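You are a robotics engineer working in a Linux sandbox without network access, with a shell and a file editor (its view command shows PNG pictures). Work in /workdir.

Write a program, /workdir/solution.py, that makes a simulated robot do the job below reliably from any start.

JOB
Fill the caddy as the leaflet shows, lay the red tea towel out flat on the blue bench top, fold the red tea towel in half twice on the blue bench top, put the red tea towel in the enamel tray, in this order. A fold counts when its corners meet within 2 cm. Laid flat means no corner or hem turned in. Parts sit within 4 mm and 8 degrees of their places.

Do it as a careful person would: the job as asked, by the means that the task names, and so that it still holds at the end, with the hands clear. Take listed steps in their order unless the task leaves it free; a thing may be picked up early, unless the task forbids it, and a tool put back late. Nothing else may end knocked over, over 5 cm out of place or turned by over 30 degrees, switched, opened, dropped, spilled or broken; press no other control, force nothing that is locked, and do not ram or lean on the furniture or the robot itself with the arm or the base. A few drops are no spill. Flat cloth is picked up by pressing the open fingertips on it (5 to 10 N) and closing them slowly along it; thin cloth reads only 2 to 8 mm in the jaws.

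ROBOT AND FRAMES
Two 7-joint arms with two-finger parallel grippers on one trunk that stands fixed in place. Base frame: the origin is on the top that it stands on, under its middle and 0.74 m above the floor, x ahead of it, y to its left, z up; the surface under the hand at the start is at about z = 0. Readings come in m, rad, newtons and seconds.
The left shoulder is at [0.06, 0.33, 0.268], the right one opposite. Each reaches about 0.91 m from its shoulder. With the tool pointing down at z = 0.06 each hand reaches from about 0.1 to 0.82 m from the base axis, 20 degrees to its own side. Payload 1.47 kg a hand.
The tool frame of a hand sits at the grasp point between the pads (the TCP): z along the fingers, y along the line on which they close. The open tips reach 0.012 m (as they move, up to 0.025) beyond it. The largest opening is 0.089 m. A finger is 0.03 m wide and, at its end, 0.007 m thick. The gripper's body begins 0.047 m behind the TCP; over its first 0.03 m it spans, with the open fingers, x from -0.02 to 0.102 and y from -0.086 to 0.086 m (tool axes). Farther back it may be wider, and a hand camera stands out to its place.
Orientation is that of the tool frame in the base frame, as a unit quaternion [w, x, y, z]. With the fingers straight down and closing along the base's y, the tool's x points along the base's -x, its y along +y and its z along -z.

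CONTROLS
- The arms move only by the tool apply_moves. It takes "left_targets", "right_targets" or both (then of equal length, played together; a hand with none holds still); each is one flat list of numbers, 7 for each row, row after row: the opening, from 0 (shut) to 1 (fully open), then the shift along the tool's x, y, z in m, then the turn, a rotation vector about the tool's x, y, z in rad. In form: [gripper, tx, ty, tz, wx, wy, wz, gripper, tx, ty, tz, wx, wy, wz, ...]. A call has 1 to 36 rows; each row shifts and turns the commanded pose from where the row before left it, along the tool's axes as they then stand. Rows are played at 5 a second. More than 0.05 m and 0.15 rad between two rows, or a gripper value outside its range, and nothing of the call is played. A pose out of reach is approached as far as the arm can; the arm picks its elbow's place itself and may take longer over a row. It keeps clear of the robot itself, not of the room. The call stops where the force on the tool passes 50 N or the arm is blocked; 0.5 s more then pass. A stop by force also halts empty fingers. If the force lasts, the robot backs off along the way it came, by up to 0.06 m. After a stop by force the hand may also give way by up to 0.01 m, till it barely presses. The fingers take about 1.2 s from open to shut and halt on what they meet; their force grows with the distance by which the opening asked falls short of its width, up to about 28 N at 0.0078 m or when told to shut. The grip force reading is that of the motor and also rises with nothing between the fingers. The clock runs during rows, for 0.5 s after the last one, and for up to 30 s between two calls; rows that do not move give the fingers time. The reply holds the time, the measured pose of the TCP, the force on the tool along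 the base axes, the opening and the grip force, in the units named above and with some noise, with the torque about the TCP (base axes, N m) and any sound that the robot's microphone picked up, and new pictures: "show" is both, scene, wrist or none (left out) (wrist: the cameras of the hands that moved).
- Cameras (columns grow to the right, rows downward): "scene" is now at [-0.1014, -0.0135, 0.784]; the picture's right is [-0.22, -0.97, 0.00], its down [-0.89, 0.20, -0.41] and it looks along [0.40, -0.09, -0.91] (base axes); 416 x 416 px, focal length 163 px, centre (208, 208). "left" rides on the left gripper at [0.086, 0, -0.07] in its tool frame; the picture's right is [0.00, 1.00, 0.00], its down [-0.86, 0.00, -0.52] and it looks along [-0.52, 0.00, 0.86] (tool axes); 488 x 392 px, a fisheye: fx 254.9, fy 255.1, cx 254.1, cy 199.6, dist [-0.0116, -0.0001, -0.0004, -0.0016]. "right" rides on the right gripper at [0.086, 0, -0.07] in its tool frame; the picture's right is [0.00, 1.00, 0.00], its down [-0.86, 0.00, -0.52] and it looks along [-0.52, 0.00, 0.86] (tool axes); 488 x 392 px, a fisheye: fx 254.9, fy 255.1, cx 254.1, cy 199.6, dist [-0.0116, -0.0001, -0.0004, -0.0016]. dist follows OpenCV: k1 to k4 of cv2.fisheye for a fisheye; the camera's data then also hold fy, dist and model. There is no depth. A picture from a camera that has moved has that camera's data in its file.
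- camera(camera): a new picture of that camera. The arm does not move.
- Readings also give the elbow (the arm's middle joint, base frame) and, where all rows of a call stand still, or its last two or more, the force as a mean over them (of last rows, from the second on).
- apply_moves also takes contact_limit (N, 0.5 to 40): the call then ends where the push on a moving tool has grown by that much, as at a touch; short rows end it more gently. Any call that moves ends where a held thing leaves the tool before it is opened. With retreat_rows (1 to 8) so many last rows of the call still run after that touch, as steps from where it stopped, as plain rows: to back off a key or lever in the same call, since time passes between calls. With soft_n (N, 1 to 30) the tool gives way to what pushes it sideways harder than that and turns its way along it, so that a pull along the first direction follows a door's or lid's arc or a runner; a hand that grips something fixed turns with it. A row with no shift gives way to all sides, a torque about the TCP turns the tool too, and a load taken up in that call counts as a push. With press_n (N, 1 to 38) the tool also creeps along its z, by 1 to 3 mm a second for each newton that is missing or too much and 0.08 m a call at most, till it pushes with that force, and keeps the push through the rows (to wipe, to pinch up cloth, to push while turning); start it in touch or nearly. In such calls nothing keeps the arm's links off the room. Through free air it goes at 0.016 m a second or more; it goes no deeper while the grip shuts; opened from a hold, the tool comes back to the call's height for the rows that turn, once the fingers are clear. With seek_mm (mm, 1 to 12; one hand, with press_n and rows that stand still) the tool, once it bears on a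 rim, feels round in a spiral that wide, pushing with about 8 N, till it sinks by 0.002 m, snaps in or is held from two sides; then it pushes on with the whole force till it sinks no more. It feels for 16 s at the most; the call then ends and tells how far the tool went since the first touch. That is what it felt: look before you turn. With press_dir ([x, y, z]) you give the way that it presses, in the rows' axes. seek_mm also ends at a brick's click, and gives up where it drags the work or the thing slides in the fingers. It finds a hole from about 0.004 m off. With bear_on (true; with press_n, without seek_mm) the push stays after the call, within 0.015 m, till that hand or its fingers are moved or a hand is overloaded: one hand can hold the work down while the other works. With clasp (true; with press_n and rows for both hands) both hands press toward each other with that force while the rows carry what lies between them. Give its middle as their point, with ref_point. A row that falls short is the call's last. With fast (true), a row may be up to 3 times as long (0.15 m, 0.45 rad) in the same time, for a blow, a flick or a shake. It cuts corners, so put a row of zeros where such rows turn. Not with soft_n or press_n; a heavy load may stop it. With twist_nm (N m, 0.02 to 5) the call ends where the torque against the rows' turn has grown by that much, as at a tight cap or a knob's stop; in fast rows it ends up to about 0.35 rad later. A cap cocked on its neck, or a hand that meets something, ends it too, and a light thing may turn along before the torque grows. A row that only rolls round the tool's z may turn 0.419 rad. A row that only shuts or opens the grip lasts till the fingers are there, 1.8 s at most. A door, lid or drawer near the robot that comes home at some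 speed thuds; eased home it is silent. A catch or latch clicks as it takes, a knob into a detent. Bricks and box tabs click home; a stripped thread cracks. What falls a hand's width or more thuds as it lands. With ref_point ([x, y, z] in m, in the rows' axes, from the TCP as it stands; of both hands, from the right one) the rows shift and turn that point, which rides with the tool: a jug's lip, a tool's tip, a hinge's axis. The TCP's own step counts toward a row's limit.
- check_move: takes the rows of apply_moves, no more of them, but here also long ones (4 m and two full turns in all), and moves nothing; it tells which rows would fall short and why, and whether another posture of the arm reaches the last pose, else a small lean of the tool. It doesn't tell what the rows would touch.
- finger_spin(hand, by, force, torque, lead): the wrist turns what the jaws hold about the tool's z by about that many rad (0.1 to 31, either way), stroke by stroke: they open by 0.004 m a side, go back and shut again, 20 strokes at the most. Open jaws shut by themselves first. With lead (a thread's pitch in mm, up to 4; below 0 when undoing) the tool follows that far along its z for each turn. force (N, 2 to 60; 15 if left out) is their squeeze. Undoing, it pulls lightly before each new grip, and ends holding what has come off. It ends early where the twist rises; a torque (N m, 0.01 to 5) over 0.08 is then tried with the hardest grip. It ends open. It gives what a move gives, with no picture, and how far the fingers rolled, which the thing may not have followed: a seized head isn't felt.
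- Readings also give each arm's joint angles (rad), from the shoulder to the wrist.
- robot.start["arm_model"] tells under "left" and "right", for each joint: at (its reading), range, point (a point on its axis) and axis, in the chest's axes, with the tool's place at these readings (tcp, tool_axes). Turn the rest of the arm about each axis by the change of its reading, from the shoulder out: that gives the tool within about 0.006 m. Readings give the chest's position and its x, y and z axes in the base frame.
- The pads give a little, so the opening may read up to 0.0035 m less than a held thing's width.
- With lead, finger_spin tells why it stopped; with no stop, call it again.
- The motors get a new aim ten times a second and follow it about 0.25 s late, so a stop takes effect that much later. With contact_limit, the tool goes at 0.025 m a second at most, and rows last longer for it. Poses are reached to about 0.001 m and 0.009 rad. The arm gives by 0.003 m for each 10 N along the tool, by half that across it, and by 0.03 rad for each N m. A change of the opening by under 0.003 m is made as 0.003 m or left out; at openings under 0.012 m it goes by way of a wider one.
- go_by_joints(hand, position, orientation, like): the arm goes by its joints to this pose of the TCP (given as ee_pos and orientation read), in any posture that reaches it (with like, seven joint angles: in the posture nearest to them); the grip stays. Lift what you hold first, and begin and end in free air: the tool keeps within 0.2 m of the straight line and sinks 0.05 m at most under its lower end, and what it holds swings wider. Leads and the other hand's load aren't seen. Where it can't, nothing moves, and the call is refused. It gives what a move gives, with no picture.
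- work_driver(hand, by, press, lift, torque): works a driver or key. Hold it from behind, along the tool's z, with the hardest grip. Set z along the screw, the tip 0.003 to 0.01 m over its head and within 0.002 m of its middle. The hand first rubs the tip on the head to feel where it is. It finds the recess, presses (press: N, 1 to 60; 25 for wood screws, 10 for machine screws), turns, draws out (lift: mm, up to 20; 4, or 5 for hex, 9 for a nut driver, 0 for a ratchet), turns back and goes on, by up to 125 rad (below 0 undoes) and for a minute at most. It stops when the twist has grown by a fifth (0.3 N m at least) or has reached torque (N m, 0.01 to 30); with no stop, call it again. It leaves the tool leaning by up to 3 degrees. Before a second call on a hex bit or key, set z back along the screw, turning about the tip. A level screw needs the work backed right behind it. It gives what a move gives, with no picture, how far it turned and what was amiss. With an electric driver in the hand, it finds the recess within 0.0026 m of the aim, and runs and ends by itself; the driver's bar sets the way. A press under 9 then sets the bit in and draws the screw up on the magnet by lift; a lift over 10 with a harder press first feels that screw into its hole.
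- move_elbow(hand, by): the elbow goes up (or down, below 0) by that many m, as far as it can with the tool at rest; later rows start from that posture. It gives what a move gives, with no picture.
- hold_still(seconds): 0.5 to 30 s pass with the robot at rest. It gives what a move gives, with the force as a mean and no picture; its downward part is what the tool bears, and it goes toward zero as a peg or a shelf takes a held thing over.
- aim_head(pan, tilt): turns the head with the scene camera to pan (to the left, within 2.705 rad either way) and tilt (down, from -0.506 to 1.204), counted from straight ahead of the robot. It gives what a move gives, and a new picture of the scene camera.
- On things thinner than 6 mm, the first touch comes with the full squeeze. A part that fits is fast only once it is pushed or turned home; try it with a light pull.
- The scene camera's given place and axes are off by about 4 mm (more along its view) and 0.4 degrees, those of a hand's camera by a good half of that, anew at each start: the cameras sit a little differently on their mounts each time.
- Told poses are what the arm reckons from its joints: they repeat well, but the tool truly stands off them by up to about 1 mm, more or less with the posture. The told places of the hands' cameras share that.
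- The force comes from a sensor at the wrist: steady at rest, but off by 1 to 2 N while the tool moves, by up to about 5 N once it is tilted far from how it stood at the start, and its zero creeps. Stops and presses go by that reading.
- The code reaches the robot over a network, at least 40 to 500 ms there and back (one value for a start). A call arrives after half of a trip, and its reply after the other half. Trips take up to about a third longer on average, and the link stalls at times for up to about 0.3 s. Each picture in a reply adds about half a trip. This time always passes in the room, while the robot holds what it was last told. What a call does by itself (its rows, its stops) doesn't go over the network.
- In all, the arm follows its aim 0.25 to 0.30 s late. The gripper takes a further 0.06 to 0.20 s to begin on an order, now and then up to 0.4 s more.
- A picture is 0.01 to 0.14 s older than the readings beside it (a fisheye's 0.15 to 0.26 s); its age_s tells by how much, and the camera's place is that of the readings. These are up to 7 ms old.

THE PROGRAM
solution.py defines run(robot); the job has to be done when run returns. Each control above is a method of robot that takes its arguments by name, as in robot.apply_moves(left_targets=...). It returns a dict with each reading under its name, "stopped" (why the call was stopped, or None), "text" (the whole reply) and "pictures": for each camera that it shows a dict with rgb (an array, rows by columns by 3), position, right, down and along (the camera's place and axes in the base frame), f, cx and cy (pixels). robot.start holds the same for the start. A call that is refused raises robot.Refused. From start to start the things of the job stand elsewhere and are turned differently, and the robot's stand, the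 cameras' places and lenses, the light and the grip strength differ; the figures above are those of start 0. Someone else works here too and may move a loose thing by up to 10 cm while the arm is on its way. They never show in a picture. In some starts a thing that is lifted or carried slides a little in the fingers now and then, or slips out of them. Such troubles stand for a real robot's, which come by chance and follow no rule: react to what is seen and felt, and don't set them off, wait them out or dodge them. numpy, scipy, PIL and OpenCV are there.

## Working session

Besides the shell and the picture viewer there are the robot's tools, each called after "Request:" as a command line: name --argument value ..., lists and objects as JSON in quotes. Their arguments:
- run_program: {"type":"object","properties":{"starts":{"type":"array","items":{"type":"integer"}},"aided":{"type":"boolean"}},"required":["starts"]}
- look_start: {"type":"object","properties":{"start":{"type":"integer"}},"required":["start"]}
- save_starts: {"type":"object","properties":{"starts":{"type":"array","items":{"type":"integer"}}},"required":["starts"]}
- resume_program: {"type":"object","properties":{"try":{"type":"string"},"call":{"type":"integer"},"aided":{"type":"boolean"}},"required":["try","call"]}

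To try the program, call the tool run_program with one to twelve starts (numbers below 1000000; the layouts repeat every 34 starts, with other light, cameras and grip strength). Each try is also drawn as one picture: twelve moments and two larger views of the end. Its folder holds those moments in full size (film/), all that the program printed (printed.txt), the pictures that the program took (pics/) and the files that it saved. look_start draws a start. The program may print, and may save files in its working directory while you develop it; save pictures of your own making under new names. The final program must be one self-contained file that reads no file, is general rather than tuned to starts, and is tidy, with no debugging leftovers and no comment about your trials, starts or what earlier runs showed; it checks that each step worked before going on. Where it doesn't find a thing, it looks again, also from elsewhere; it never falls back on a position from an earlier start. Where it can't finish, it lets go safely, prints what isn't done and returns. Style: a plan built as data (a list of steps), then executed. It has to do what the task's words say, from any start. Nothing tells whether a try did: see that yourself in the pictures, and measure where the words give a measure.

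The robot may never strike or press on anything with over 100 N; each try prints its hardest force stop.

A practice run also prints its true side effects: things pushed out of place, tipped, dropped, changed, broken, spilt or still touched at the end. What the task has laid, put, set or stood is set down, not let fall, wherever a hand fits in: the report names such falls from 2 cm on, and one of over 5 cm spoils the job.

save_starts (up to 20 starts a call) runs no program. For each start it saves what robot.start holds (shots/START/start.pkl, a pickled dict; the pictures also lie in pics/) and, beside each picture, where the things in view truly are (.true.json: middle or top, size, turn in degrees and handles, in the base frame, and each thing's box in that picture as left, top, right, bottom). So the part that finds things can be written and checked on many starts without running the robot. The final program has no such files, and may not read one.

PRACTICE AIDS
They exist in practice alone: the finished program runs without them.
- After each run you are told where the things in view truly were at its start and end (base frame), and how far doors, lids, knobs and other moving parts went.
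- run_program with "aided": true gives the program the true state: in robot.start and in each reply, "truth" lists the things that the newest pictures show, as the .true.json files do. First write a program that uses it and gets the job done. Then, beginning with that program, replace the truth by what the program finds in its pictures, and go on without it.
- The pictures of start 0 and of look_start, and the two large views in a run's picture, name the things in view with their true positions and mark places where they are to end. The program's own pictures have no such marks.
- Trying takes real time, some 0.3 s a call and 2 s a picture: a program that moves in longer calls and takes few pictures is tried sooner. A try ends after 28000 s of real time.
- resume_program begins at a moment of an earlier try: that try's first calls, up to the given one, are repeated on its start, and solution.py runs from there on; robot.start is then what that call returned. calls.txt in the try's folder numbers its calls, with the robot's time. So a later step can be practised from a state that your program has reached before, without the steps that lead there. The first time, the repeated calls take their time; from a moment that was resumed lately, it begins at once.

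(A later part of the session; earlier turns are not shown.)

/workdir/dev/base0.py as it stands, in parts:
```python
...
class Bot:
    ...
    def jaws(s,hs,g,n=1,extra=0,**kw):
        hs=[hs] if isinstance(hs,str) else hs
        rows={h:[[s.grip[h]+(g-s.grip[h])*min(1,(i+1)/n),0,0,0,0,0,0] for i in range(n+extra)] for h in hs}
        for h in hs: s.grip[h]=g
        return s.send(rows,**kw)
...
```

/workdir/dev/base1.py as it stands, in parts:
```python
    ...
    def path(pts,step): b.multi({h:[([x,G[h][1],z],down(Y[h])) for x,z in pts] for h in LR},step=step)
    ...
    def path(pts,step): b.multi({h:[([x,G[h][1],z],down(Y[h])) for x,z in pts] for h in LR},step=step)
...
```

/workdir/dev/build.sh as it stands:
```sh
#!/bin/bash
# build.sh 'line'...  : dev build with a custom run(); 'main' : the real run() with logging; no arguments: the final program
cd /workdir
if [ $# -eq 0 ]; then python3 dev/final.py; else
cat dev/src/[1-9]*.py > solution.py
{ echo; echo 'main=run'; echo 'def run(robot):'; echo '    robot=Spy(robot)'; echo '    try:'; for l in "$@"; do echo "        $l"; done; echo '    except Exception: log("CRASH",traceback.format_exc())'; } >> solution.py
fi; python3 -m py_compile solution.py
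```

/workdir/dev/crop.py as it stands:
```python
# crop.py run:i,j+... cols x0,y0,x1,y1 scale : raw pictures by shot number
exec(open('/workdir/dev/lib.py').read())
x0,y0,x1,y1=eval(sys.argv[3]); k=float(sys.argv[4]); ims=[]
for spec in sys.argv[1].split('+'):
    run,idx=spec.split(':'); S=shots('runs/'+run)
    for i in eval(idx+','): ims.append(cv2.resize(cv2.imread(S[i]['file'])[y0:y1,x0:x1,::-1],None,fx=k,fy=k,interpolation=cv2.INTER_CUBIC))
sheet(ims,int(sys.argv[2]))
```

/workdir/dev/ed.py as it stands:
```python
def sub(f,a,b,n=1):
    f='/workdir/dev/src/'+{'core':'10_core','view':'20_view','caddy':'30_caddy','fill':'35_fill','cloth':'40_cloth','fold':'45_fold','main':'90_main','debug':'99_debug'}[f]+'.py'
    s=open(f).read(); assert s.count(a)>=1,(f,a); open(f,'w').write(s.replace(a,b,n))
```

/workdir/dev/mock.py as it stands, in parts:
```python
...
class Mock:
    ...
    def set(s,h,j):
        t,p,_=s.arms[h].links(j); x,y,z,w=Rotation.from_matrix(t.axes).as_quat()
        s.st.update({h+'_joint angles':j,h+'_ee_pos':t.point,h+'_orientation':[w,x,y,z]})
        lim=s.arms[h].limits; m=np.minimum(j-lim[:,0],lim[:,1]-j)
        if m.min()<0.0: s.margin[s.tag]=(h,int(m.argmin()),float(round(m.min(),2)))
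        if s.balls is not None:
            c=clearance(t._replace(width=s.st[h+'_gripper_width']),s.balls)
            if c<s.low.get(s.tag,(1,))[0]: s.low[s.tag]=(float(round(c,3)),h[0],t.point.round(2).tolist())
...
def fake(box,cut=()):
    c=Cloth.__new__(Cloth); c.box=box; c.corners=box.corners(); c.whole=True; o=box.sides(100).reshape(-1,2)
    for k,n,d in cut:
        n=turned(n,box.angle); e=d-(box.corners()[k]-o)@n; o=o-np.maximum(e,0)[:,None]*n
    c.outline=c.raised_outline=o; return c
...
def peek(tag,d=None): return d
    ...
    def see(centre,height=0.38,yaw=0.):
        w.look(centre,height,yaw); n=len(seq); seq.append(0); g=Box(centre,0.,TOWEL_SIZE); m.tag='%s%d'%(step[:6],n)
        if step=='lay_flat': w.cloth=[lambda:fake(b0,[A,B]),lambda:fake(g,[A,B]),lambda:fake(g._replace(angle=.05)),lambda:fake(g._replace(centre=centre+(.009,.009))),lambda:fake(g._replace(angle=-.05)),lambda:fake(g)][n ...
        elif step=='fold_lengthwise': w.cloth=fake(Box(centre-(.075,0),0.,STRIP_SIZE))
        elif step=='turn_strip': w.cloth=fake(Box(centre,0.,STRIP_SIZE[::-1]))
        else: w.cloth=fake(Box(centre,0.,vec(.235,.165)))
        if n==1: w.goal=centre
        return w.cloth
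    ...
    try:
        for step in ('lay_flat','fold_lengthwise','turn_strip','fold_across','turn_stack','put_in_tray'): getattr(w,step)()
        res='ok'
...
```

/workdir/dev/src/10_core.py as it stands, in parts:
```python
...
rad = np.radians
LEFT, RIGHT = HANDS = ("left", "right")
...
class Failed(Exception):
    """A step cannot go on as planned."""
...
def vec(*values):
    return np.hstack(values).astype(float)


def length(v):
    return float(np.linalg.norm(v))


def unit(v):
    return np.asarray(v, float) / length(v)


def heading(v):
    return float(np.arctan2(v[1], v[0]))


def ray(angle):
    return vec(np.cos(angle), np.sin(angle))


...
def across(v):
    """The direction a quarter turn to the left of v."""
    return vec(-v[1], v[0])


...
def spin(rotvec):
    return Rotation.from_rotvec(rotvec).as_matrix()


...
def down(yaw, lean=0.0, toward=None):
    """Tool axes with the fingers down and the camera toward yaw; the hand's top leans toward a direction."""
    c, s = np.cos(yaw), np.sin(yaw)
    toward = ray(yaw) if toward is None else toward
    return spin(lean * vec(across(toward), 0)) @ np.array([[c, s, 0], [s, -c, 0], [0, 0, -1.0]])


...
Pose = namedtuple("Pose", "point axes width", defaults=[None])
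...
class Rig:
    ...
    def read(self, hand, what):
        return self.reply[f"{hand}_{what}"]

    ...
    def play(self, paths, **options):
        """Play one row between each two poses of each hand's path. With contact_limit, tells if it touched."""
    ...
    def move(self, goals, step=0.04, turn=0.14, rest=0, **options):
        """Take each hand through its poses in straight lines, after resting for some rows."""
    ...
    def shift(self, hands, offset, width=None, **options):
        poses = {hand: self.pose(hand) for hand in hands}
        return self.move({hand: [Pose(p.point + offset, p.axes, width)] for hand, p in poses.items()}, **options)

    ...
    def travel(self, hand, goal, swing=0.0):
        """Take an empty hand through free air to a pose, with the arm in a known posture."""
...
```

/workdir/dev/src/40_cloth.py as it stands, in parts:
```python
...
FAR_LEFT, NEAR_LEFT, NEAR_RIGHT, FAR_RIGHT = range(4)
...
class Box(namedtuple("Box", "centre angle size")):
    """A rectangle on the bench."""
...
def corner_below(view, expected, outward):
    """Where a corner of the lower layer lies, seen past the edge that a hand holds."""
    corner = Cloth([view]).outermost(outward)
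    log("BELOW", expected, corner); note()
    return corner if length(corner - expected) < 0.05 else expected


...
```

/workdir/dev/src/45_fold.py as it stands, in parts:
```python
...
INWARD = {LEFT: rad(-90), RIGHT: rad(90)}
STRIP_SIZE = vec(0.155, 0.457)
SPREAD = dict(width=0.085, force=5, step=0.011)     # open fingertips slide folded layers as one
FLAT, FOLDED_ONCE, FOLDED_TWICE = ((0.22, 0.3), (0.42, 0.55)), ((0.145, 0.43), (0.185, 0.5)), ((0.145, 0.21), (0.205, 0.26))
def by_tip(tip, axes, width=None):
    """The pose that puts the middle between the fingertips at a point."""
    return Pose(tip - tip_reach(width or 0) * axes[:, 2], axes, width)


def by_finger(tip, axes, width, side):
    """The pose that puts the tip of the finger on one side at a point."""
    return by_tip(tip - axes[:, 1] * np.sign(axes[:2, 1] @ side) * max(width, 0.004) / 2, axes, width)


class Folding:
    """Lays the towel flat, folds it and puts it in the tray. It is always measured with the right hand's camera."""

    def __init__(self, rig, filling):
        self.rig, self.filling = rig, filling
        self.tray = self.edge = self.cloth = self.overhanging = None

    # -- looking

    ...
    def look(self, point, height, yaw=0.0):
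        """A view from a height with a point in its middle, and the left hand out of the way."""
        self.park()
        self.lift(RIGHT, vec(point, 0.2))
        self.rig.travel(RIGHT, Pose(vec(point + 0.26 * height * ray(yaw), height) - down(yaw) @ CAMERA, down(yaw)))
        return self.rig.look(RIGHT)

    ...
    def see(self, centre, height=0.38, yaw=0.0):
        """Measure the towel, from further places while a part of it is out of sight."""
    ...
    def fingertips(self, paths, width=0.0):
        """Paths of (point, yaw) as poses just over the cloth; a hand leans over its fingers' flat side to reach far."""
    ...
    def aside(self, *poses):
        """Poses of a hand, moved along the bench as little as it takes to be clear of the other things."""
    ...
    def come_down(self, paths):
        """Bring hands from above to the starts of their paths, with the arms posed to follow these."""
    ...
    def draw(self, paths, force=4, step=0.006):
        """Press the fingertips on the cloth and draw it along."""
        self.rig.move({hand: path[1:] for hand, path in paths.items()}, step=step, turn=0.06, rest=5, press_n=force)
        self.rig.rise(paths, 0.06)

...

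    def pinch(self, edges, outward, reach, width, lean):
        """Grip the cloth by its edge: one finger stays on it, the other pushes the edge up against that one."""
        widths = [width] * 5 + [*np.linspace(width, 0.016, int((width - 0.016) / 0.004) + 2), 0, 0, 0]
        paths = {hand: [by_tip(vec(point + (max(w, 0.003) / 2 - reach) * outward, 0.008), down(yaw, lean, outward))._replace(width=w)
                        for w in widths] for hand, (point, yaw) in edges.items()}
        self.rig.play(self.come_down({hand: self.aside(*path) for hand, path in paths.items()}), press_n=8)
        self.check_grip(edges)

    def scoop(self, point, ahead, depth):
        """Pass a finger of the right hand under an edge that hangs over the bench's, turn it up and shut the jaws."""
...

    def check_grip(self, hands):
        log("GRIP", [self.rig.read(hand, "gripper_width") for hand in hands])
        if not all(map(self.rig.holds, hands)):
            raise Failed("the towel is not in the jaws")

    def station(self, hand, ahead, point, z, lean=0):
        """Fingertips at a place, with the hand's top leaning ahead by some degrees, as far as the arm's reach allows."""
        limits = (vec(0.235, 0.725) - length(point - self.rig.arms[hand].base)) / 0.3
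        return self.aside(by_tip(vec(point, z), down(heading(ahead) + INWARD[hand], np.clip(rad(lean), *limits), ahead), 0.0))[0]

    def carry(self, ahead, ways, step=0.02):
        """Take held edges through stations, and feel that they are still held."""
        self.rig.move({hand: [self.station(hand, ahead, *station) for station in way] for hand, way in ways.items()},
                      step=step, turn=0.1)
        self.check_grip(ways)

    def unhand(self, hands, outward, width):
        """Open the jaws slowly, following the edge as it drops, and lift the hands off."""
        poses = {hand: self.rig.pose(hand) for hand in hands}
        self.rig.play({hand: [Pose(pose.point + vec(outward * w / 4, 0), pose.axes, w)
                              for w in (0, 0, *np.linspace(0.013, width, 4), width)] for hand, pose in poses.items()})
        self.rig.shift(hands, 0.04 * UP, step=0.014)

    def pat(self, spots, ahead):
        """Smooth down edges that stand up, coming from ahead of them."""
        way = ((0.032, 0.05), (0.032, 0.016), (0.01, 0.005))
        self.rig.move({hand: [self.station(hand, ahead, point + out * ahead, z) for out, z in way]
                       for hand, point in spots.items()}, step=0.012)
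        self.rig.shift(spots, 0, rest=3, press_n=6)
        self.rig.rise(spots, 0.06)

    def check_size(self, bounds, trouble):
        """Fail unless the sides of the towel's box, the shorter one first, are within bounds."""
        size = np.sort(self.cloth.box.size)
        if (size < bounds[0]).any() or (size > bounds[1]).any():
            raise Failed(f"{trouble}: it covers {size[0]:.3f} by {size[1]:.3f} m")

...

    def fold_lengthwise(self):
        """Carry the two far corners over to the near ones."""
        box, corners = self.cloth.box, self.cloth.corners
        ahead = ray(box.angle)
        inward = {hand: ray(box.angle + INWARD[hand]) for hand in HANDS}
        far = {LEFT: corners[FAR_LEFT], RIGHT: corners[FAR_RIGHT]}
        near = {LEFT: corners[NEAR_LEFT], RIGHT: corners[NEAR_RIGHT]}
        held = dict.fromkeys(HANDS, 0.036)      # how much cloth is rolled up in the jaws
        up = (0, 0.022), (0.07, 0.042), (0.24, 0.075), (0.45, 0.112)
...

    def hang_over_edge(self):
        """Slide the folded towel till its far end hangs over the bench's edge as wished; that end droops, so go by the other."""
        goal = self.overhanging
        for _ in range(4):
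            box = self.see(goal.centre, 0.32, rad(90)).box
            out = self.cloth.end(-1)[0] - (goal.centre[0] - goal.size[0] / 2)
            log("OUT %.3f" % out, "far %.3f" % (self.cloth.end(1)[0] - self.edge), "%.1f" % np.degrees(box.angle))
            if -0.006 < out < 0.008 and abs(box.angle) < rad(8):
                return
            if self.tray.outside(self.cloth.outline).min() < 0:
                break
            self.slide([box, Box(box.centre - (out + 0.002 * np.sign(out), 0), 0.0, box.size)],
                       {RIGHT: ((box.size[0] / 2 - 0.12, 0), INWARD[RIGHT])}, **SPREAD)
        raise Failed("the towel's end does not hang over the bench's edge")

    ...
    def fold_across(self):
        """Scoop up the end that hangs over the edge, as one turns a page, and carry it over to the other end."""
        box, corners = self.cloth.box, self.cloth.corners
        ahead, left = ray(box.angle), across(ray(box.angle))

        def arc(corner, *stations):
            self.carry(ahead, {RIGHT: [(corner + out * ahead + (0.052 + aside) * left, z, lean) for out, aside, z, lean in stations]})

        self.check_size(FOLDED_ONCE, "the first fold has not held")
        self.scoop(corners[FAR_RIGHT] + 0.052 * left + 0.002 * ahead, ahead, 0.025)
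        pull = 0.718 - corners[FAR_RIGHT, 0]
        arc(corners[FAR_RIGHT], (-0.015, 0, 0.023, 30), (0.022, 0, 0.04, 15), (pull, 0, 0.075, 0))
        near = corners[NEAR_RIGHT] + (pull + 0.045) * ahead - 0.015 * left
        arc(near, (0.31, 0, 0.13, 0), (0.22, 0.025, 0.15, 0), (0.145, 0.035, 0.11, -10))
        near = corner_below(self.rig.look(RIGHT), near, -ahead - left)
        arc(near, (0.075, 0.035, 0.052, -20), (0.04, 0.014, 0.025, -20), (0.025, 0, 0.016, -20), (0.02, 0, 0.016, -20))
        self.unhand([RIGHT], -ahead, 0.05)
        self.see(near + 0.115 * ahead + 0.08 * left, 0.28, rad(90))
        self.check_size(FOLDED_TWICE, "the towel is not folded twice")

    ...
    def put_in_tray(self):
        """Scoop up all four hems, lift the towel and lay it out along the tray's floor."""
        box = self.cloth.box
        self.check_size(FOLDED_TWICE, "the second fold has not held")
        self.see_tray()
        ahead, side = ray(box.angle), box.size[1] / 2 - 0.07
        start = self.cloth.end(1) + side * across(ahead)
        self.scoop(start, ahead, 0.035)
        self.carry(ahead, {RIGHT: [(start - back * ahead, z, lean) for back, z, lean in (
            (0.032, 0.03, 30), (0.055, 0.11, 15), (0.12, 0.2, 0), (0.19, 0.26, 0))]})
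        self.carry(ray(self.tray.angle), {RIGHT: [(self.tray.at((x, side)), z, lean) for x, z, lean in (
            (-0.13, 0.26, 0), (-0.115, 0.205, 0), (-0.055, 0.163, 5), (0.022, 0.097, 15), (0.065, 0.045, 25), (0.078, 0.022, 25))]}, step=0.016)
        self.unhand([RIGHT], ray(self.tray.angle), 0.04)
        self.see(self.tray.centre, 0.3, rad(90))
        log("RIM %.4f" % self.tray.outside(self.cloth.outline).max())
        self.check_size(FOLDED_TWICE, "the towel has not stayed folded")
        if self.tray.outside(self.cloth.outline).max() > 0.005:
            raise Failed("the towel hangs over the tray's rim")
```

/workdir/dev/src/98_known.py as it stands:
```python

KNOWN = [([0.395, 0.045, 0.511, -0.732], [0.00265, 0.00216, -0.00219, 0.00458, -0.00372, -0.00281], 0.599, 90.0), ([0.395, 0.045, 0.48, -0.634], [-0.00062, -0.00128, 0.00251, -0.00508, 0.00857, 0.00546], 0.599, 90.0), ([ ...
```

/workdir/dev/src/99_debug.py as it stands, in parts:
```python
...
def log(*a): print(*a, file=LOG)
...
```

```bash
cd /workdir; cp -r dev/src dev/src_pinch; cat dev/ed.py dev/known.py dev/x.sh; cd dev; python3 - <<'E'
from ed import sub
s=open('src/45_fold.py').read()
# scoop for any hands
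a=s.index('    def pinch(self'); b=s.index('    def check_grip')
s=s[:a]+'''    def scoop(self, points, ahead, depth):
        """Pass a finger of each hand under an edge that hangs over the bench's, turn it up and shut the jaws."""
        rig, paths = self.rig, {}
        for hand, point in points.items():
            inmost, lean = max(0.007 - depth, self.edge + 0.005 - point[0]), SCOOP_LEAN[hand]
            low = 0.012 - 0.085 * np.sin(rad(lean))
            way = [(0.012, 0.03, lean - 8), (0.01, -0.006, lean - 3), (0.004, low, lean), (inmost + 0.005, low, lean),
                   (inmost, 0.75 * low, lean), (inmost, 0.35 * low, lean), (inmost - 0.002, 0.001, lean), (-depth, 0.007, lean)]
            widths = [0.085] * len(way) + [*np.linspace(0.085, 0.014, 9), 0, 0]
            way += [(-depth, 0.007, angle) for angle in np.linspace(lean, lean - 5, 11)]
            paths[hand] = self.aside(*(by_finger(vec(point + out * ahead, z), holding(hand, ahead, rad(angle)), width, ahead)
                                       for (out, z, angle), width in zip(way, widths)))
            rig.travel(hand, Pose(vec(point - 0.04 * ahead, 0.13), holding(hand, ahead, 0)))
        rig.move({hand: path[:4] for hand, path in paths.items()}, step=0.02)
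        if rig.move({hand: path[4:8] for hand, path in paths.items()}, step=0.003, contact_limit=12):
            self.edge += 0.003
            rig.shift(points, vec(0.01 * ahead, 0.01))
            raise Failed("a finger has met the bench's edge")
        rig.play({hand: path[8:] for hand, path in paths.items()})
        self.check_grip(points)

'''+s[b:]
a=s.index('        limits = (vec(0.235'); b=s.index('    def carry(')
s=s[:a]+'''        wrist = point + 0.28 * np.sin(TILT[hand]) * across(ahead)
        limits = (vec(0.235, 0.725) - length(wrist - self.rig.arms[hand].base)) / 0.3
        return self.aside(by_tip(vec(point, z), holding(hand, ahead, np.clip(rad(lean), *limits)), 0.0))[0]

'''+s[b:]
a=s.index('    def pat(self'); b=s.index('    def check_size')
s=s[:a]+s[b:]
a=s.index('    def fold_lengthwise'); b=s.index('    def hang_over_edge')
s=s[:a]+'''    def bring_hem_to_edge(self):
        """Draw the flat towel by its far corners till its far hem hangs a little over the bench's edge."""
        for _ in range(3):
            far = {hand: self.cloth.corners[corner] for hand, corner in zip(HANDS, (FAR_LEFT, FAR_RIGHT))}
            short = {hand: self.edge + 0.02 - point[0] for hand, point in far.items()}
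            log("SHORT", short)
            if max(map(abs, short.values())) < 0.005:
                return
            starts = {hand: point + (-0.05, 0) + 0.03 * ray(INWARD[hand]) for hand, point in far.items()}
            self.draw(self.come_down(self.fingertips({hand: [(point, INWARD[hand]), (point + (short[hand] + 0.002 * np.sign(short[hand]), 0), INWARD[hand])]
                                                      for hand, point in starts.items()})))
            self.see(self.cloth.box.centre + (max(short.values()), 0))
        raise Failed("the towel's hem does not hang over the bench's edge")

    def fold_lengthwise(self, held=0.024, landing=((0.9, 0.056, -15), (0.975, 0.03, -20), (1, 0.016, -20))):
        """Scoop up the two far corners and carry them over to the near ones."""
        box, corners = self.cloth.box, self.cloth.corners
        ahead = ray(box.angle)
        inset = {LEFT: -0.035 * across(ahead), RIGHT: 0.022 * across(ahead)}
        far = {LEFT: corners[FAR_LEFT], RIGHT: corners[FAR_RIGHT]}
        near = {LEFT: corners[NEAR_LEFT], RIGHT: corners[NEAR_RIGHT]}

        def arc(hands, *stations):
            ends = {hand: np.array([far[hand] - 0.025 * ahead, near[hand] + held * ahead]) + inset[hand] for hand in hands}
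            self.carry(ahead, {hand: [((1 - share, share) @ ends[hand], z, lean) for share, z, lean in stations] for hand in hands})

        self.scoop({hand: far[hand] + inset[hand] for hand in HANDS}, ahead, 0.025)
        peek('scooped')
        arc(HANDS, (0.01, 0.022, 20), (0.07, 0.044, 15), (0.24, 0.08, 8), (0.45, 0.118, 0), (0.56, 0.122, 0), (0.75, 0.093, -8))
        near = {hand: corner_below(self.rig.look(hand), near[hand], -ahead - 0.6 * unit(inset[hand])) for hand in HANDS}
        arc(HANDS, *landing)
        peek('landed'); self.rig.look(LEFT)
        self.unhand(HANDS, -ahead, 0.05)
        self.see(box.centre - 0.07 * ahead)
        self.check_size(FOLDED_ONCE, "the towel is not folded in half")

'''+s[b:]
s=s.replace('''STRIP_SIZE =''','''TILT = {LEFT: rad(33), RIGHT: 0.0}      # to reach the bench's edge, the left hand leans toward its shoulder
SCOOP_LEAN = {LEFT: 25, RIGHT: 33}
STRIP_SIZE =''',1)
s=s.replace('''class Folding:''','''def holding(hand, ahead, lean):
    """Tool axes for holding an edge that runs across the way ahead, with the hand's top leaning that way."""
    return spin(lean * vec(across(ahead), 0)) @ down(heading(ahead) + INWARD[hand], -TILT[hand])


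class Folding:''',1)
s=s.replace("self.scoop(corners[FAR_RIGHT] + 0.052 * left + 0.002 * ahead, ahead, 0.025)","self.scoop({RIGHT: corners[FAR_RIGHT] + 0.052 * left + 0.002 * ahead}, ahead, 0.025)")
s=s.replace("self.scoop(start, ahead, 0.035)","self.scoop({RIGHT: start}, ahead, 0.035)")
open('src/45_fold.py','w').write(s)
m=open('mock.py').read()
m=m.replace("elif step=='fold_lengthwise'","elif step=='bring_hem_to_edge': w.cloth=fake(g)\n        elif step=='fold_lengthwise'").replace("Box(centre-(.075,0),0.,STRIP_SIZE)","Box(centre-(.008,0),0.,STRIP_SIZE)").replace("('lay_flat','fold_lengthwise'","('lay_flat','bring_hem_to_edge','fold_lengthwise'")
open('mock.py','w').write(m)
E
cd ..; V=-v python3 dev/mock.py 0 1 6 7 25 2>&1 | cut -c1-250
```

```text
def sub(f,a,b,n=1):
    f='/workdir/dev/src/'+{'core':'10_core','view':'20_view','caddy':'30_caddy','fill':'35_fill','cloth':'40_cloth','fold':'45_fold','main':'90_main','debug':'99_debug'}[f]+'.py'
    s=open(f).read(); assert s.count(a)>=1,(f,a); open(f,'w').write(s.replace(a,b,n))
# known.py RUN_startN ... : writes dev/src/98_known.py with what those runs had measured before the towel steps
import sys,pickle,re,numpy as np
out=[]
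for r in sys.argv[1:]:
    S=pickle.load(open(f'/workdir/runs/{r}/shots.pkl','rb')); s=[s for s in S if s['cam']=='right' and s['mount'] is not None][-1]
    L=open(f'/workdir/runs/{r}/log.txt').read()
    edge=float(re.search(r'EDGE ([\d.]+)',L).group(1))
    out.append((list(s['truth']['enamel tray']['centre'][:2])+list(s['truth']['sauce caddy']['centre'][:2]), np.round(s['mount'],5).tolist(), edge, s['truth']['enamel tray']['yaw']))
open('/workdir/dev/src/98_known.py','w').write('\nKNOWN = '+repr(out)+'\n')
print(out)
#!/bin/bash
# the TOWEL lines of the newest run
for d in $(ls -d /workdir/runs/${1:-$(ls /workdir/runs | tail -1 | cut -c1-3)}_*); do grep "^TOWEL\|^GRIP\|CRASH\|Failed\|^OUT\|^RIM" $d/log.txt | sed 's/^TOWEL x* *//; s/, /,/g; s/ open / o/; s/ top / t/' | cut -c1-${2:-125} | uniq; done
    ASIDE -0.012 [ 0.5253 -0.0799  0.0325]
    ASIDE -0.006 [ 0.5503 -0.0839  0.0325]
0 FAIL the arms have no room for a move at bring_6 fold_lengthwise>see>look>lift>move>play [ 0.412 -0.305] {} {'bring_6': ('left', 6, -0.03)}
    ASIDE -0.009 [ 0.5223 -0.0282  0.034 ]
    ASIDE -0.006 [ 0.5473 -0.0322  0.034 ]
    ASIDE -0.003 [ 0.3245 -0.0418  0.0365]
1 ok [ 0.412 -0.246] {} {'bring_6': ('left', 6, -0.17)}
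6 ok [ 0.412 -0.205] {} {'bring_6': ('left', 6, -0.04)}
    ASIDE -0.006 [ 0.4734 -0.0835  0.0337]
    ASIDE -0.003 [ 0.4984 -0.0875  0.0337]
7 FAIL the arms have no room for a move at bring_6 fold_lengthwise>see>look>lift>move>play [ 0.362 -0.304] {} {'bring_6': ('left', 6, -0.4)}
    ASIDE -0.015 [ 0.525  -0.0746  0.0328]
    ASIDE -0.012 [ 0.55   -0.0786  0.0328]
25 FAIL the arms have no room for a move at bring_6 fold_lengthwise>see>look>lift>move>play [ 0.412 -0.299] {} {'bring_6': ('left', 6, -0.05)}
```

```bash
cd /workdir; cat > /tmp/m2.py <<'E'
import sys
src=open('/workdir/dev/mock.py').read().replace("        lim=s.arms[h].limits;","        if h==LEFT and s.tag.startswith('bring_6'): print(t.point.round(3),j.round(2),p[3].round(2))\n        lim=s.arms[h].limits;")
exec(src)
E
python3 /tmp/m2.py 0 | awk 'NR%4==1' | cut -c1-150
```

```text
[ 0.578 -0.115  0.13 ] [ 0.76  0.64 -0.2   1.56  0.88  0.79 -1.55] [0.22 0.19 0.47]
[ 0.593 -0.107  0.054] [ 0.61  0.96 -0.16  1.21  0.89  1.11 -1.43] [0.29 0.18 0.39]
[ 0.588 -0.107  0.005] [ 0.55  1.15 -0.13  1.01  0.89  1.23 -1.37] [0.31 0.18 0.34]
[ 0.571 -0.107  0.009] [ 0.58  1.07 -0.13  1.15  0.91  1.19 -1.4 ] [0.3  0.18 0.36]
[ 0.57  -0.107  0.017] [ 0.58  1.05 -0.13  1.16  0.91  1.19 -1.4 ] [0.3  0.18 0.37]
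[ 0.569 -0.107  0.024] [ 0.58  1.03 -0.13  1.17  0.9   1.2  -1.39] [0.3  0.18 0.37]
[ 0.566 -0.107  0.031] [ 0.59  1.01 -0.14  1.2   0.9   1.2  -1.39] [0.29 0.18 0.38]
[ 0.564 -0.106  0.036] [ 0.59  0.98 -0.14  1.22  0.9   1.19 -1.4 ] [0.29 0.18 0.39]
[ 0.582 -0.102  0.033] [ 0.58  1.02 -0.15  1.16  0.9   1.18 -1.41] [0.3  0.19 0.38]
[ 0.599 -0.101  0.028] [ 0.57  1.06 -0.15  1.09  0.89  1.18 -1.41] [0.3  0.19 0.36]
[ 0.589 -0.101  0.054] [ 0.6   0.94 -0.16  1.24  0.89  1.11 -1.45] [0.28 0.19 0.4 ]
[ 0.533 -0.101  0.102] [ 0.74  0.61 -0.18  1.68  0.92  0.85 -1.55] [0.22 0.2  0.48]
[ 0.476 -0.101  0.14 ] [ 0.87  0.35 -0.17  1.98  0.93  0.62 -1.58] [0.16 0.22 0.53]
[ 0.421 -0.101  0.129] [ 0.95  0.24 -0.11  2.18  1.02  0.42 -1.64] [0.14 0.24 0.54]
[ 0.366 -0.101  0.09 ] [ 0.98  0.26  0.07  2.28  1.57  0.1  -2.14] [0.13 0.22 0.54]
[ 0.325 -0.101  0.036] [ 1.36  0.39 -0.27  2.21  2.62  0.13 -3.13] [0.11 0.18 0.52]
[ 0.315 -0.101  0.036] [ 1.4   0.38 -0.3   2.23  2.66  0.13 -3.15] [0.1  0.18 0.52]
[ 0.312 -0.101  0.063] [ 1.38  0.31 -0.26  2.23  2.61  0.06 -3.12] [0.1  0.2  0.53]
[ 0.312 -0.101  0.169] [ 0.03  0.2   1.22  2.2   2.22 -0.31 -2.82] [0.13 0.28 0.55]
```

```bash
cd /workdir/dev; python3 - <<'E'
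from ed import sub
sub('fold','TILT = {LEFT: rad(33)','TILT = {LEFT: rad(25)')
sub('fold','SCOOP_LEAN = {LEFT: 25','SCOOP_LEAN = {LEFT: 22')
sub('fold','low = 0.012 - 0.085','low = 0.01 - 0.085')
sub('fold','((0.9, 0.056, -15), (0.975, 0.03, -20), (1, 0.016, -20))','((0.9, 0.056, -6), (0.975, 0.03, -8), (1, 0.015, -8))')
sub('fold','(0.75, 0.093, -8)','(0.75, 0.093, -3)')
sub('fold','LEFT: -0.035 * across','LEFT: -0.03 * across')
E
cd ..; python3 /tmp/m2.py 0 | awk 'NR%4==1' | cut -c1-150 | tail -8; python3 /tmp/m2.py 7 | awk 'NR%4==1' | cut -c1-150 | tail -8;  python3 dev/mock.py | cut -c1-200
```

```text
[ 0.534 -0.099  0.103] [ 0.73  0.62 -0.13  1.61  0.68  0.88 -1.36] [0.22 0.19 0.48]
[ 0.476 -0.099  0.142] [ 0.86  0.36 -0.15  1.93  0.64  0.65 -1.32] [0.16 0.22 0.52]
[ 0.413 -0.099  0.126] [ 0.95  0.25 -0.11  2.16  0.67  0.47 -1.3 ] [0.14 0.23 0.54]
[ 0.356 -0.099  0.079] [ 1.    0.25  0.01  2.33  0.85  0.2  -1.39] [0.13 0.23 0.54]
[ 0.329 -0.099  0.038] [ 0.9   0.35  0.22  2.34  1.15  0.01 -1.65] [0.14 0.21 0.53]
[ 0.316 -0.099  0.038] [ 0.91  0.34  0.25  2.36  1.18 -0.02 -1.66] [0.14 0.21 0.53]
[ 0.316 -0.099  0.078] [ 1.09  0.21  0.02  2.43  0.88  0.09 -1.35] [0.11 0.23 0.54]
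[ 0.316 -0.099  0.2  ] [ 1.22 -0.11 -0.2   2.41  0.25  0.4  -0.8 ] [0.08 0.32 0.56]
[ 0.484 -0.098  0.103] [ 0.77  0.49 -0.1   1.82  0.7   0.78 -1.36] [0.2  0.21 0.5 ]
[ 0.426 -0.098  0.142] [ 0.9   0.25 -0.11  2.1   0.64  0.57 -1.27] [0.14 0.24 0.54]
[ 0.363 -0.098  0.126] [ 0.99  0.15 -0.06  2.3   0.66  0.4  -1.22] [0.12 0.25 0.55]
[ 0.306 -0.098  0.079] [ 1.05  0.18  0.07  2.44  0.86  0.12 -1.32] [0.11 0.24 0.55]
[ 0.279 -0.098  0.039] [ 0.86  0.33  0.4   2.41  1.28 -0.1  -1.69] [0.14 0.21 0.53]
[ 0.266 -0.098  0.039] [ 0.84  0.32  0.45  2.42  1.33 -0.13 -1.72] [0.13 0.21 0.53]
[ 0.266 -0.098  0.079] [ 1.22  0.15  0.02  2.52  0.88  0.02 -1.25] [0.09 0.24 0.55]
[ 0.266 -0.098  0.2  ] [ 1.31 -0.2  -0.2   2.51  0.11  0.37 -0.59] [0.07 0.34 0.57]
7 FAIL the arms have no room for a move at bring_6 fold_lengthwise>see>look>lift>move>play [ 0.362 -0.304] {} {}
23 FAIL the arms have no room for a move at bring_6 fold_lengthwise>see>look>lift>move>play [ 0.362 -0.255] {} {}
33 FAIL the arms have no room for a move at bring_6 fold_lengthwise>see>look>lift>move>play [ 0.362 -0.248] {} {}
```

```bash
cd /workdir/dev; python3 - <<'E'
from ed import sub
sub('fold','''def holding(hand, ahead, lean):
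    """Tool axes for holding an edge that runs across the way ahead, with the hand's top leaning that way."""
    return spin(lean * vec(across(ahead), 0)) @ down(heading(ahead) + INWARD[hand], -TILT[hand])


''','')
sub('fold','''TILT = {LEFT: rad(25), RIGHT: 0.0}      # to reach the bench's edge, the left hand leans toward its shoulder
''','')
sub('fold','''    def scoop(''','''    def holding(self, hand, ahead, point, lean):
        """Tool axes for an edge across the way ahead. The hand's top leans that way by some degrees, as far as
        the arm's reach allows; to reach the bench's edge, the left one also leans toward its shoulder."""
        tilt = rad(np.interp(point[0], (self.edge - 0.25, self.edge - 0.05), (0, 25))) * (hand == LEFT)
        limits = (vec(0.235, 0.725) - length(point + 0.28 * tilt * across(ahead) - self.rig.arms[hand].base)) / 0.3
        return spin(np.clip(rad(lean), *limits) * vec(across(ahead), 0)) @ down(heading(ahead) + INWARD[hand], -tilt)

    def scoop(''')
s=open('src/45_fold.py').read()
a=s.index('        """Fingertips at a place, with'); b=s.index('    def carry(')
s=s[:a]+'''        return self.aside(by_tip(vec(point, z), self.holding(hand, ahead, point, lean), 0.0))[0]

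'''+s[b:]
s=s.replace("holding(hand, ahead, rad(angle)), width","self.holding(hand, ahead, point - depth * ahead, angle), width").replace("0.13), holding(hand, ahead, 0)","0.13), self.holding(hand, ahead, point, 0)").replace("box.centre - 0.07 * ahead","box.centre - 0.04 * ahead")
open('src/45_fold.py','w').write(s)
E
cd ..; sed -i 's/Box(centre-(.008,0),0.,STRIP_SIZE)/Box(centre-(.038,0),0.,STRIP_SIZE)/' dev/mock.py; python3 /tmp/m2.py 0 | awk 'NR%4==1' | cut -c1-150 | tail -19;  python3 dev/mock.py | cut -c1-200; grep -E "STEP" runs/079_start34/log.txt | sed -n '8,10p'
```

```text
[ 0.578 -0.11   0.13 ] [ 0.74  0.65 -0.17  1.5   0.64  0.83 -1.35] [0.23 0.19 0.47]
[ 0.592 -0.104  0.053] [ 0.61  0.95 -0.11  1.18  0.68  1.08 -1.32] [0.28 0.18 0.4 ]
[ 0.586 -0.104  0.005] [ 0.57  1.11 -0.09  1.04  0.69  1.16 -1.3 ] [0.3  0.18 0.35]
[ 0.569 -0.104  0.009] [ 0.59  1.03 -0.08  1.17  0.71  1.11 -1.32] [0.29 0.18 0.37]
[ 0.568 -0.104  0.016] [ 0.6   1.01 -0.09  1.18  0.71  1.12 -1.32] [0.29 0.18 0.38]
[ 0.567 -0.104  0.023] [ 0.6   0.99 -0.09  1.19  0.7   1.12 -1.31] [0.29 0.18 0.38]
[ 0.564 -0.104  0.029] [ 0.6   0.97 -0.09  1.21  0.7   1.12 -1.31] [0.29 0.18 0.39]
[ 0.562 -0.103  0.035] [ 0.6   0.96 -0.09  1.23  0.7   1.13 -1.31] [0.28 0.18 0.39]
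[ 0.581 -0.1    0.034] [ 0.58  1.01 -0.1   1.12  0.69  1.17 -1.3 ] [0.29 0.18 0.38]
[ 0.598 -0.099  0.03 ] [ 0.57  1.06 -0.1   1.05  0.68  1.16 -1.3 ] [0.3  0.18 0.37]
[ 0.59  -0.099  0.055] [ 0.59  0.98 -0.11  1.12  0.68  1.17 -1.29] [0.29 0.18 0.39]
[ 0.534 -0.1    0.104] [ 0.75  0.63 -0.15  1.59  0.64  0.9  -1.32] [0.22 0.19 0.47]
[ 0.476 -0.103  0.143] [ 0.97  0.41 -0.24  1.83  0.43  0.77 -1.11] [0.16 0.2  0.52]
[ 0.413 -0.106  0.128] [ 1.14  0.34 -0.28  1.95  0.24  0.74 -0.86] [0.13 0.2  0.53]
[ 0.355 -0.109  0.082] [ 1.31  0.36 -0.32  2.06  0.06  0.66 -0.6 ] [0.12 0.19 0.52]
[ 0.328 -0.11   0.041] [ 1.38  0.42 -0.32  2.13  0.01  0.54 -0.5 ] [0.11 0.17 0.52]
[ 0.316 -0.11   0.041] [ 1.4   0.41 -0.32  2.15  0.    0.54 -0.47] [0.1  0.17 0.52]
[ 0.316 -0.109  0.081] [ 1.42  0.32 -0.35  2.14 -0.03  0.64 -0.46] [0.1  0.2  0.53]
[0.33 0.5  0.2 ] [-0.56 -0.49  0.    2.59  0.    1.05 -0.56] [-0.02  0.28  0.55]
STEP lay the towel out flat call 107
STEP fold the towel in half call 171
STEP turn the folded towel to the bench's edge call 207
```

```bash
cd /workdir; python3 dev/known.py 079_start34 079_start35 079_start45 079_start57 >/dev/null; dev/build.sh 'rig = Rig(robot); w = dev_resume(rig); w.see(vec(w.edge - 0.186, w.tray.centre[1] - 0.35))' "dev_towel(rig, None, ('bring_hem_to_edge', 'fold_lengthwise'), w)"
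```

```text
(no output)
```

Request:
resume_program --try "079_start34" --call 171 --aided true

```text
start 34: the program ran to its end; ended at 425 s after 44 calls; force stops 0; side effects: none; picture: runs/084_start34/film.png
truly, at the start (base frame, m): sauce caddy middle [0.497, -0.673, 0.017], turned 100.0 degrees; tomato sauce bottle middle [0.262, -0.492, 0.065], turned 70.0 degrees; mustard bottle middle [0.37, -0.643, 0.065], turned 105.0 degrees; relish bottle middle [0.398, -0.833, 0.065], turned -137.0 degrees; salt pot middle [0.256, -0.585, 0.035], turned 15.0 degrees; pepper pot middle [0.349, -0.561, 0.035], turned -8.0 degrees; herb pot middle [0.273, -0.718, 0.035], turned 79.0 degrees; red tea towel middle [0.312, -0.293, 0.003], its own corners [[0.386, -0.255, 0.002], [0.136, -0.082, 0.004], [0.299, -0.318, 0.002], [0.483, -0.503, 0.004]], 72% lying open; blue bench top top [0.24, -0.3, 0.0], turned 90.0 degrees; towel tray top [0.395, 0.045, 0.004], turned 90.0 degrees; leaflet middle [0.045, -0.658, 0.133], turned 81.0 degrees; enamel tray middle [0.395, 0.045, 0.015], turned 90.0 degrees
truly, at the end (base frame, m): sauce caddy middle [0.497, -0.673, 0.017], turned 100.0 degrees; tomato sauce bottle middle [0.478, -0.739, 0.073], turned 65.0 degrees; mustard bottle middle [0.467, -0.679, 0.073], turned 130.0 degrees; relish bottle middle [0.455, -0.619, 0.073], turned -143.0 degrees; salt pot middle [0.54, -0.73, 0.043], turned 17.0 degrees; pepper pot middle [0.529, -0.669, 0.043], turned -13.0 degrees; herb pot middle [0.518, -0.607, 0.043], turned 73.0 degrees; red tea towel middle [0.478, -0.315, -0.001], its own corners [[0.614, -0.09, -0.047], [0.34, -0.076, 0.001], [0.313, -0.532, 0.001], [0.622, -0.541, -0.017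]], 94% lying open; blue bench top top [0.24, -0.3, 0.0], turned 90.0 degrees; towel tray top [0.395, 0.045, 0.004], turned 90.0 degrees
```

```bash
cd /workdir; grep -vE "^  #.*(go_by|apply)" runs/084_start34/log.txt | cut -c1-190; python3 dev/crop.py 084_start34:0,1,2,3 2 0,0,488,392 1
```

```text
RESUME [ 0.395  0.045  0.497 -0.673] 0.599 0.0
TOWEL   [[572, -82, 1], [259, -84, 1], [255, -541, 1], [570, -539, 1]] open 1.0 top 0.004 gaps 01 313 32 315 | 03 457 12 457 02 557 13 551
  #2 pic 0 right
  #4 pic 1 right
TOWEL   [[572, -82, 1], [259, -84, 1], [255, -541, 1], [570, -539, 1]] open 1.0 top 0.004 gaps 01 313 32 315 | 03 457 12 457 02 557 13 551
  SEEN True [ 0.4101 -0.3151] -1.0 [0.3192 0.4672] [[570, -88], [261, -87], [257, -541], [565, -536]]
STEP bring_hem_to_edge call 4
SHORT {'left': np.float64(0.04899999999999949), 'right': np.float64(0.05399999999999949)}
  #16 pic 2 right
  #18 pic 3 right
TOWEL bring_hem_to_edge  [[617, -83, -11], [308, -86, 1], [307, -544, 1], [622, -538, -2]] open 1.0 top 0.005 gaps 01 309 32 315 | 03 455 12 458 02 555 13 550
  SEEN True [ 0.4572 -0.3186] 0.5 [0.3182 0.463 ] [[606, -86], [309, -89], [310, -545], [617, -536]]
SHORT {'left': np.float64(0.012999999999999456), 'right': np.float64(0.0019999999999994467)}
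  #30 pic 4 right
  #32 pic 5 right
TOWEL bring_hem_to_edge  [[618, -87, -28], [322, -82, 1], [311, -540, 1], [624, -538, -9]] open 0.98 top 0.005 gaps 01 297 32 313 | 03 451 12 458 02 547 13 547
  SEEN True [ 0.4592 -0.3157] 1.0 [0.3113 0.4656] [[603, -90], [322, -87], [313, -540], [618, -531]]
SHORT {'left': np.float64(0.01599999999999946), 'right': np.float64(0.0009999999999994458)}
  #44 pic 6 right
TOWEL bring_hem_to_edge  [[614, -90, -47], [340, -76, 1], [313, -532, 1], [622, -541, -17]] open 0.94 top 0.006 gaps 01 278 32 309 | 03 452 12 456 02 536 13 544
  SEEN True [ 0.4614 -0.3121] 1.0 [0.3052 0.4699] [[603, -96], [340, -80], [316, -533], [617, -532]]
CRASH Traceback (most recent call last):
  File "solution.py", line 1494, in run
    dev_towel(rig, None, ('bring_hem_to_edge', 'fold_lengthwise'), w)
    ~~~~~~~~~^^^^^^^^^^^^^^^^^^^^^^^^^^^^^^^^^^^^^^^^^^^^^^^^^^^^^^^^
  File "solution.py", line 1475, in dev_towel
    TAG[0] = step; log("STEP", step, 'call', rig.robot.n); getattr(w, step)()
                                                           ~~~~~~~~~~~~~~~~^^
  File "solution.py", line 1229, in bring_hem_to_edge
    raise Failed("the towel's hem does not hang over the bench's edge")
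<run_path>.Failed: the towel's hem does not hang over the bench's edge
```

View /tmp/o.png

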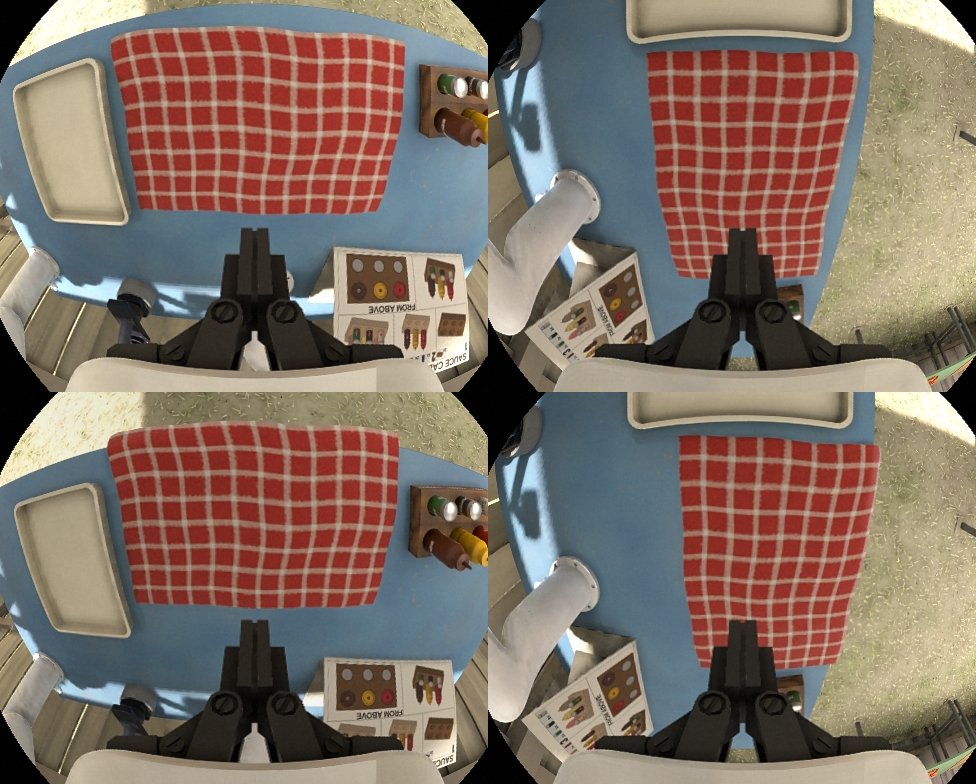

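```bash
cd /workdir/dev; python3 - <<'E'
from ed import sub
sub('fold','''    def bring_hem_to_edge(self):''','''    def far_corners(self):
        """Where the flat towel's far corners are; over the bench's edge they droop, so go by the near ones."""
        corners = self.cloth.corners
        return {hand: vec(corners[near, 0] + 0.312, corners[far, 1])
                for hand, near, far in ((LEFT, NEAR_LEFT, FAR_LEFT), (RIGHT, NEAR_RIGHT, FAR_RIGHT))}

    def bring_hem_to_edge(self):''')
sub('fold','''{hand: self.cloth.corners[corner] for hand, corner in zip(HANDS, (FAR_LEFT, FAR_RIGHT))}''','self.far_corners()')
sub('fold','self.edge + 0.02 - point[0] for','self.edge + 0.018 - point[0] for')
sub('fold','far = {LEFT: corners[FAR_LEFT], RIGHT: corners[FAR_RIGHT]}','far = self.far_corners()')
sub('fold','short.values())) < 0.005','short.values())) < 0.004')
E
cd ..; dev/build.sh 'rig = Rig(robot); w = dev_resume(rig); w.see(vec(w.edge - 0.186, w.tray.centre[1] - 0.35))' "dev_towel(rig, None, ('bring_hem_to_edge', 'fold_lengthwise'), w)"
```

```text
(no output)
```

Request:
resume_program --try "079_start34" --call 171 --aided true

```text
start 34: the program ran to its end; ended at 382 s after 21 calls; force stops 0; side effects: red towel is still touched; picture: runs/085_start34/film.png
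truly, at the start (base frame, m): sauce caddy middle [0.497, -0.673, 0.017], turned 100.0 degrees; tomato sauce bottle middle [0.262, -0.492, 0.065], turned 70.0 degrees; mustard bottle middle [0.37, -0.643, 0.065], turned 105.0 degrees; relish bottle middle [0.398, -0.833, 0.065], turned -137.0 degrees; salt pot middle [0.256, -0.585, 0.035], turned 15.0 degrees; pepper pot middle [0.349, -0.561, 0.035], turned -8.0 degrees; herb pot middle [0.273, -0.718, 0.035], turned 79.0 degrees; red tea towel middle [0.312, -0.293, 0.003], its own corners [[0.386, -0.255, 0.002], [0.136, -0.082, 0.004], [0.299, -0.318, 0.002], [0.483, -0.503, 0.004]], 72% lying open; blue bench top top [0.24, -0.3, 0.0], turned 90.0 degrees; towel tray top [0.395, 0.045, 0.004], turned 90.0 degrees; leaflet middle [0.045, -0.658, 0.133], turned 81.0 degrees; enamel tray middle [0.395, 0.045, 0.015], turned 90.0 degrees
truly, at the end (base frame, m): sauce caddy middle [0.497, -0.673, 0.017], turned 100.0 degrees; tomato sauce bottle middle [0.478, -0.739, 0.073], turned 65.0 degrees; mustard bottle middle [0.467, -0.679, 0.073], turned 130.0 degrees; relish bottle middle [0.455, -0.619, 0.073], turned -143.0 degrees; pepper pot middle [0.529, -0.669, 0.043], turned -13.0 degrees; herb pot middle [0.518, -0.607, 0.043], turned 73.0 degrees; red tea towel middle [0.458, -0.32, 0.001], its own corners [[0.612, -0.084, 0.016], [0.302, -0.09, 0.001], [0.306, -0.547, 0.001], [0.614, -0.536, 0.022]], 100% lying open; blue bench top top [0.24, -0.3, 0.0], turned 90.0 degrees; towel tray top [0.395, 0.045, 0.004], turned 90.0 degrees; enamel tray middle [0.395, 0.045, 0.015], turned 90.0 degrees
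```

```bash
cd /workdir; grep -vE "^  #.*(go_by)" runs/085_start34/log.txt | sed -n '/STEP fold_len/,$p' | cut -c1-150;  grep SHORT runs/085_start34/log.txt
```

```text
STEP fold_lengthwise call 16
  #19 apply l [0.5735, -0.1101, 0.004] F [-0.4, 0.0, -0.5] w 0.0855 0.4 t 376.0 elb [0.3  0.18 0.36]
  #19 apply r [0.5802, -0.5144, -0.0022] F [-0.1, -0.2, 0.0] w 0.0851 0.1 t 376.0 elb [ 0.33 -0.4   0.38]
  >> stopped in row 18 (left hand): the force on the tool changed by as much as was asked; the commanded pose now lies on the row's line, as far along
  #20 apply l [0.5656, -0.1099, 0.0286] F [2.4, -0.5, -1.3] w 0.0858 1.4 t 380.4 elb [0.29 0.19 0.39]
  #20 apply r [0.5703, -0.5158, 0.0373] F [-0.2, 0.3, 0.2] w 0.0851 0.0 t 380.4 elb [ 0.32 -0.4   0.4 ]
  #21 apply l [0.575, -0.1108, 0.039] F [-0.4, 0.1, -0.6] w 0.0855 0.0 t 381.6 elb [0.3  0.19 0.38]
  #21 apply r [0.5805, -0.5155, 0.0467] F [0.1, -0.2, 0.2] w 0.0851 0.0 t 381.6 elb [ 0.32 -0.4   0.4 ]
CRASH Traceback (most recent call last):
  File "solution.py", line 1500, in run
    dev_towel(rig, None, ('bring_hem_to_edge', 'fold_lengthwise'), w)
    ~~~~~~~~~^^^^^^^^^^^^^^^^^^^^^^^^^^^^^^^^^^^^^^^^^^^^^^^^^^^^^^^^
  File "solution.py", line 1481, in dev_towel
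    TAG[0] = step; log("STEP", step, 'call', rig.robot.n); getattr(w, step)()
                                                           ~~~~~~~~~~~~~~~~^^
  File "solution.py", line 1249, in fold_lengthwise
    self.scoop({hand: far[hand] + inset[hand] for hand in HANDS}, ahead, 0.025)
    ~~~~~~~~~~^^^^^^^^^^^^^^^^^^^^^^^^^^^^^^^^^^^^^^^^^^^^^^^^^^^^^^^^^^^^^^^^^
  File "solution.py", line 1126, in scoop
    raise Failed("a finger has met the bench's edge")
<run_path>.Failed: a finger has met the bench's edge

SHORT {'left': np.float64(0.04399999999999982), 'right': np.float64(0.04899999999999982)}
SHORT {'left': np.float64(0.0019999999999997797), 'right': np.float64(-0.0030000000000002247)}
```

```bash
cd /workdir/dev; python3 - <<'E'
from ed import sub
sub('fold','''    """The pose that puts the tip of the finger on one side at a point."""
    return by_tip(tip - axes[:, 1] * np.sign(axes[:2, 1] @ side) * max(width, 0.004) / 2, axes, width)''','''    """The pose that puts the lowest corner of the finger on one side level with a point."""
    dip = 0.015 * abs(axes[2, 0]) * axes[:, 2]
    return by_tip(tip - dip - axes[:, 1] * np.sign(axes[:2, 1] @ side) * max(width, 0.004) / 2, axes, width)''')
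sub('fold','low = 0.01 - 0.085 * np.sin(rad(lean))','low = max(0.005 - 0.085 * np.sin(rad(lean)), -0.034)')
sub('fold','(0.012, 0.03, lean - 8), (0.01, -0.006, lean - 3), (0.004, low, lean)','(0.012, 0.03, lean - 8), (0.01, -0.012, lean - 3), (0.002, low, lean)')
E
cd ..; python3 dev/mock.py 0 7 1| cut -c1-200;  dev/build.sh 'rig = Rig(robot); w = dev_resume(rig); w.see(vec(w.edge - 0.186, w.tray.centre[1] - 0.35))' "dev_towel(rig, None, ('bring_hem_to_edge', 'fold_lengthwise'), w)"
```

```text
7 FAIL the arms have no room for a move at bring_6 fold_lengthwise>see>look>lift>move>play [ 0.362 -0.304] {} {}
```

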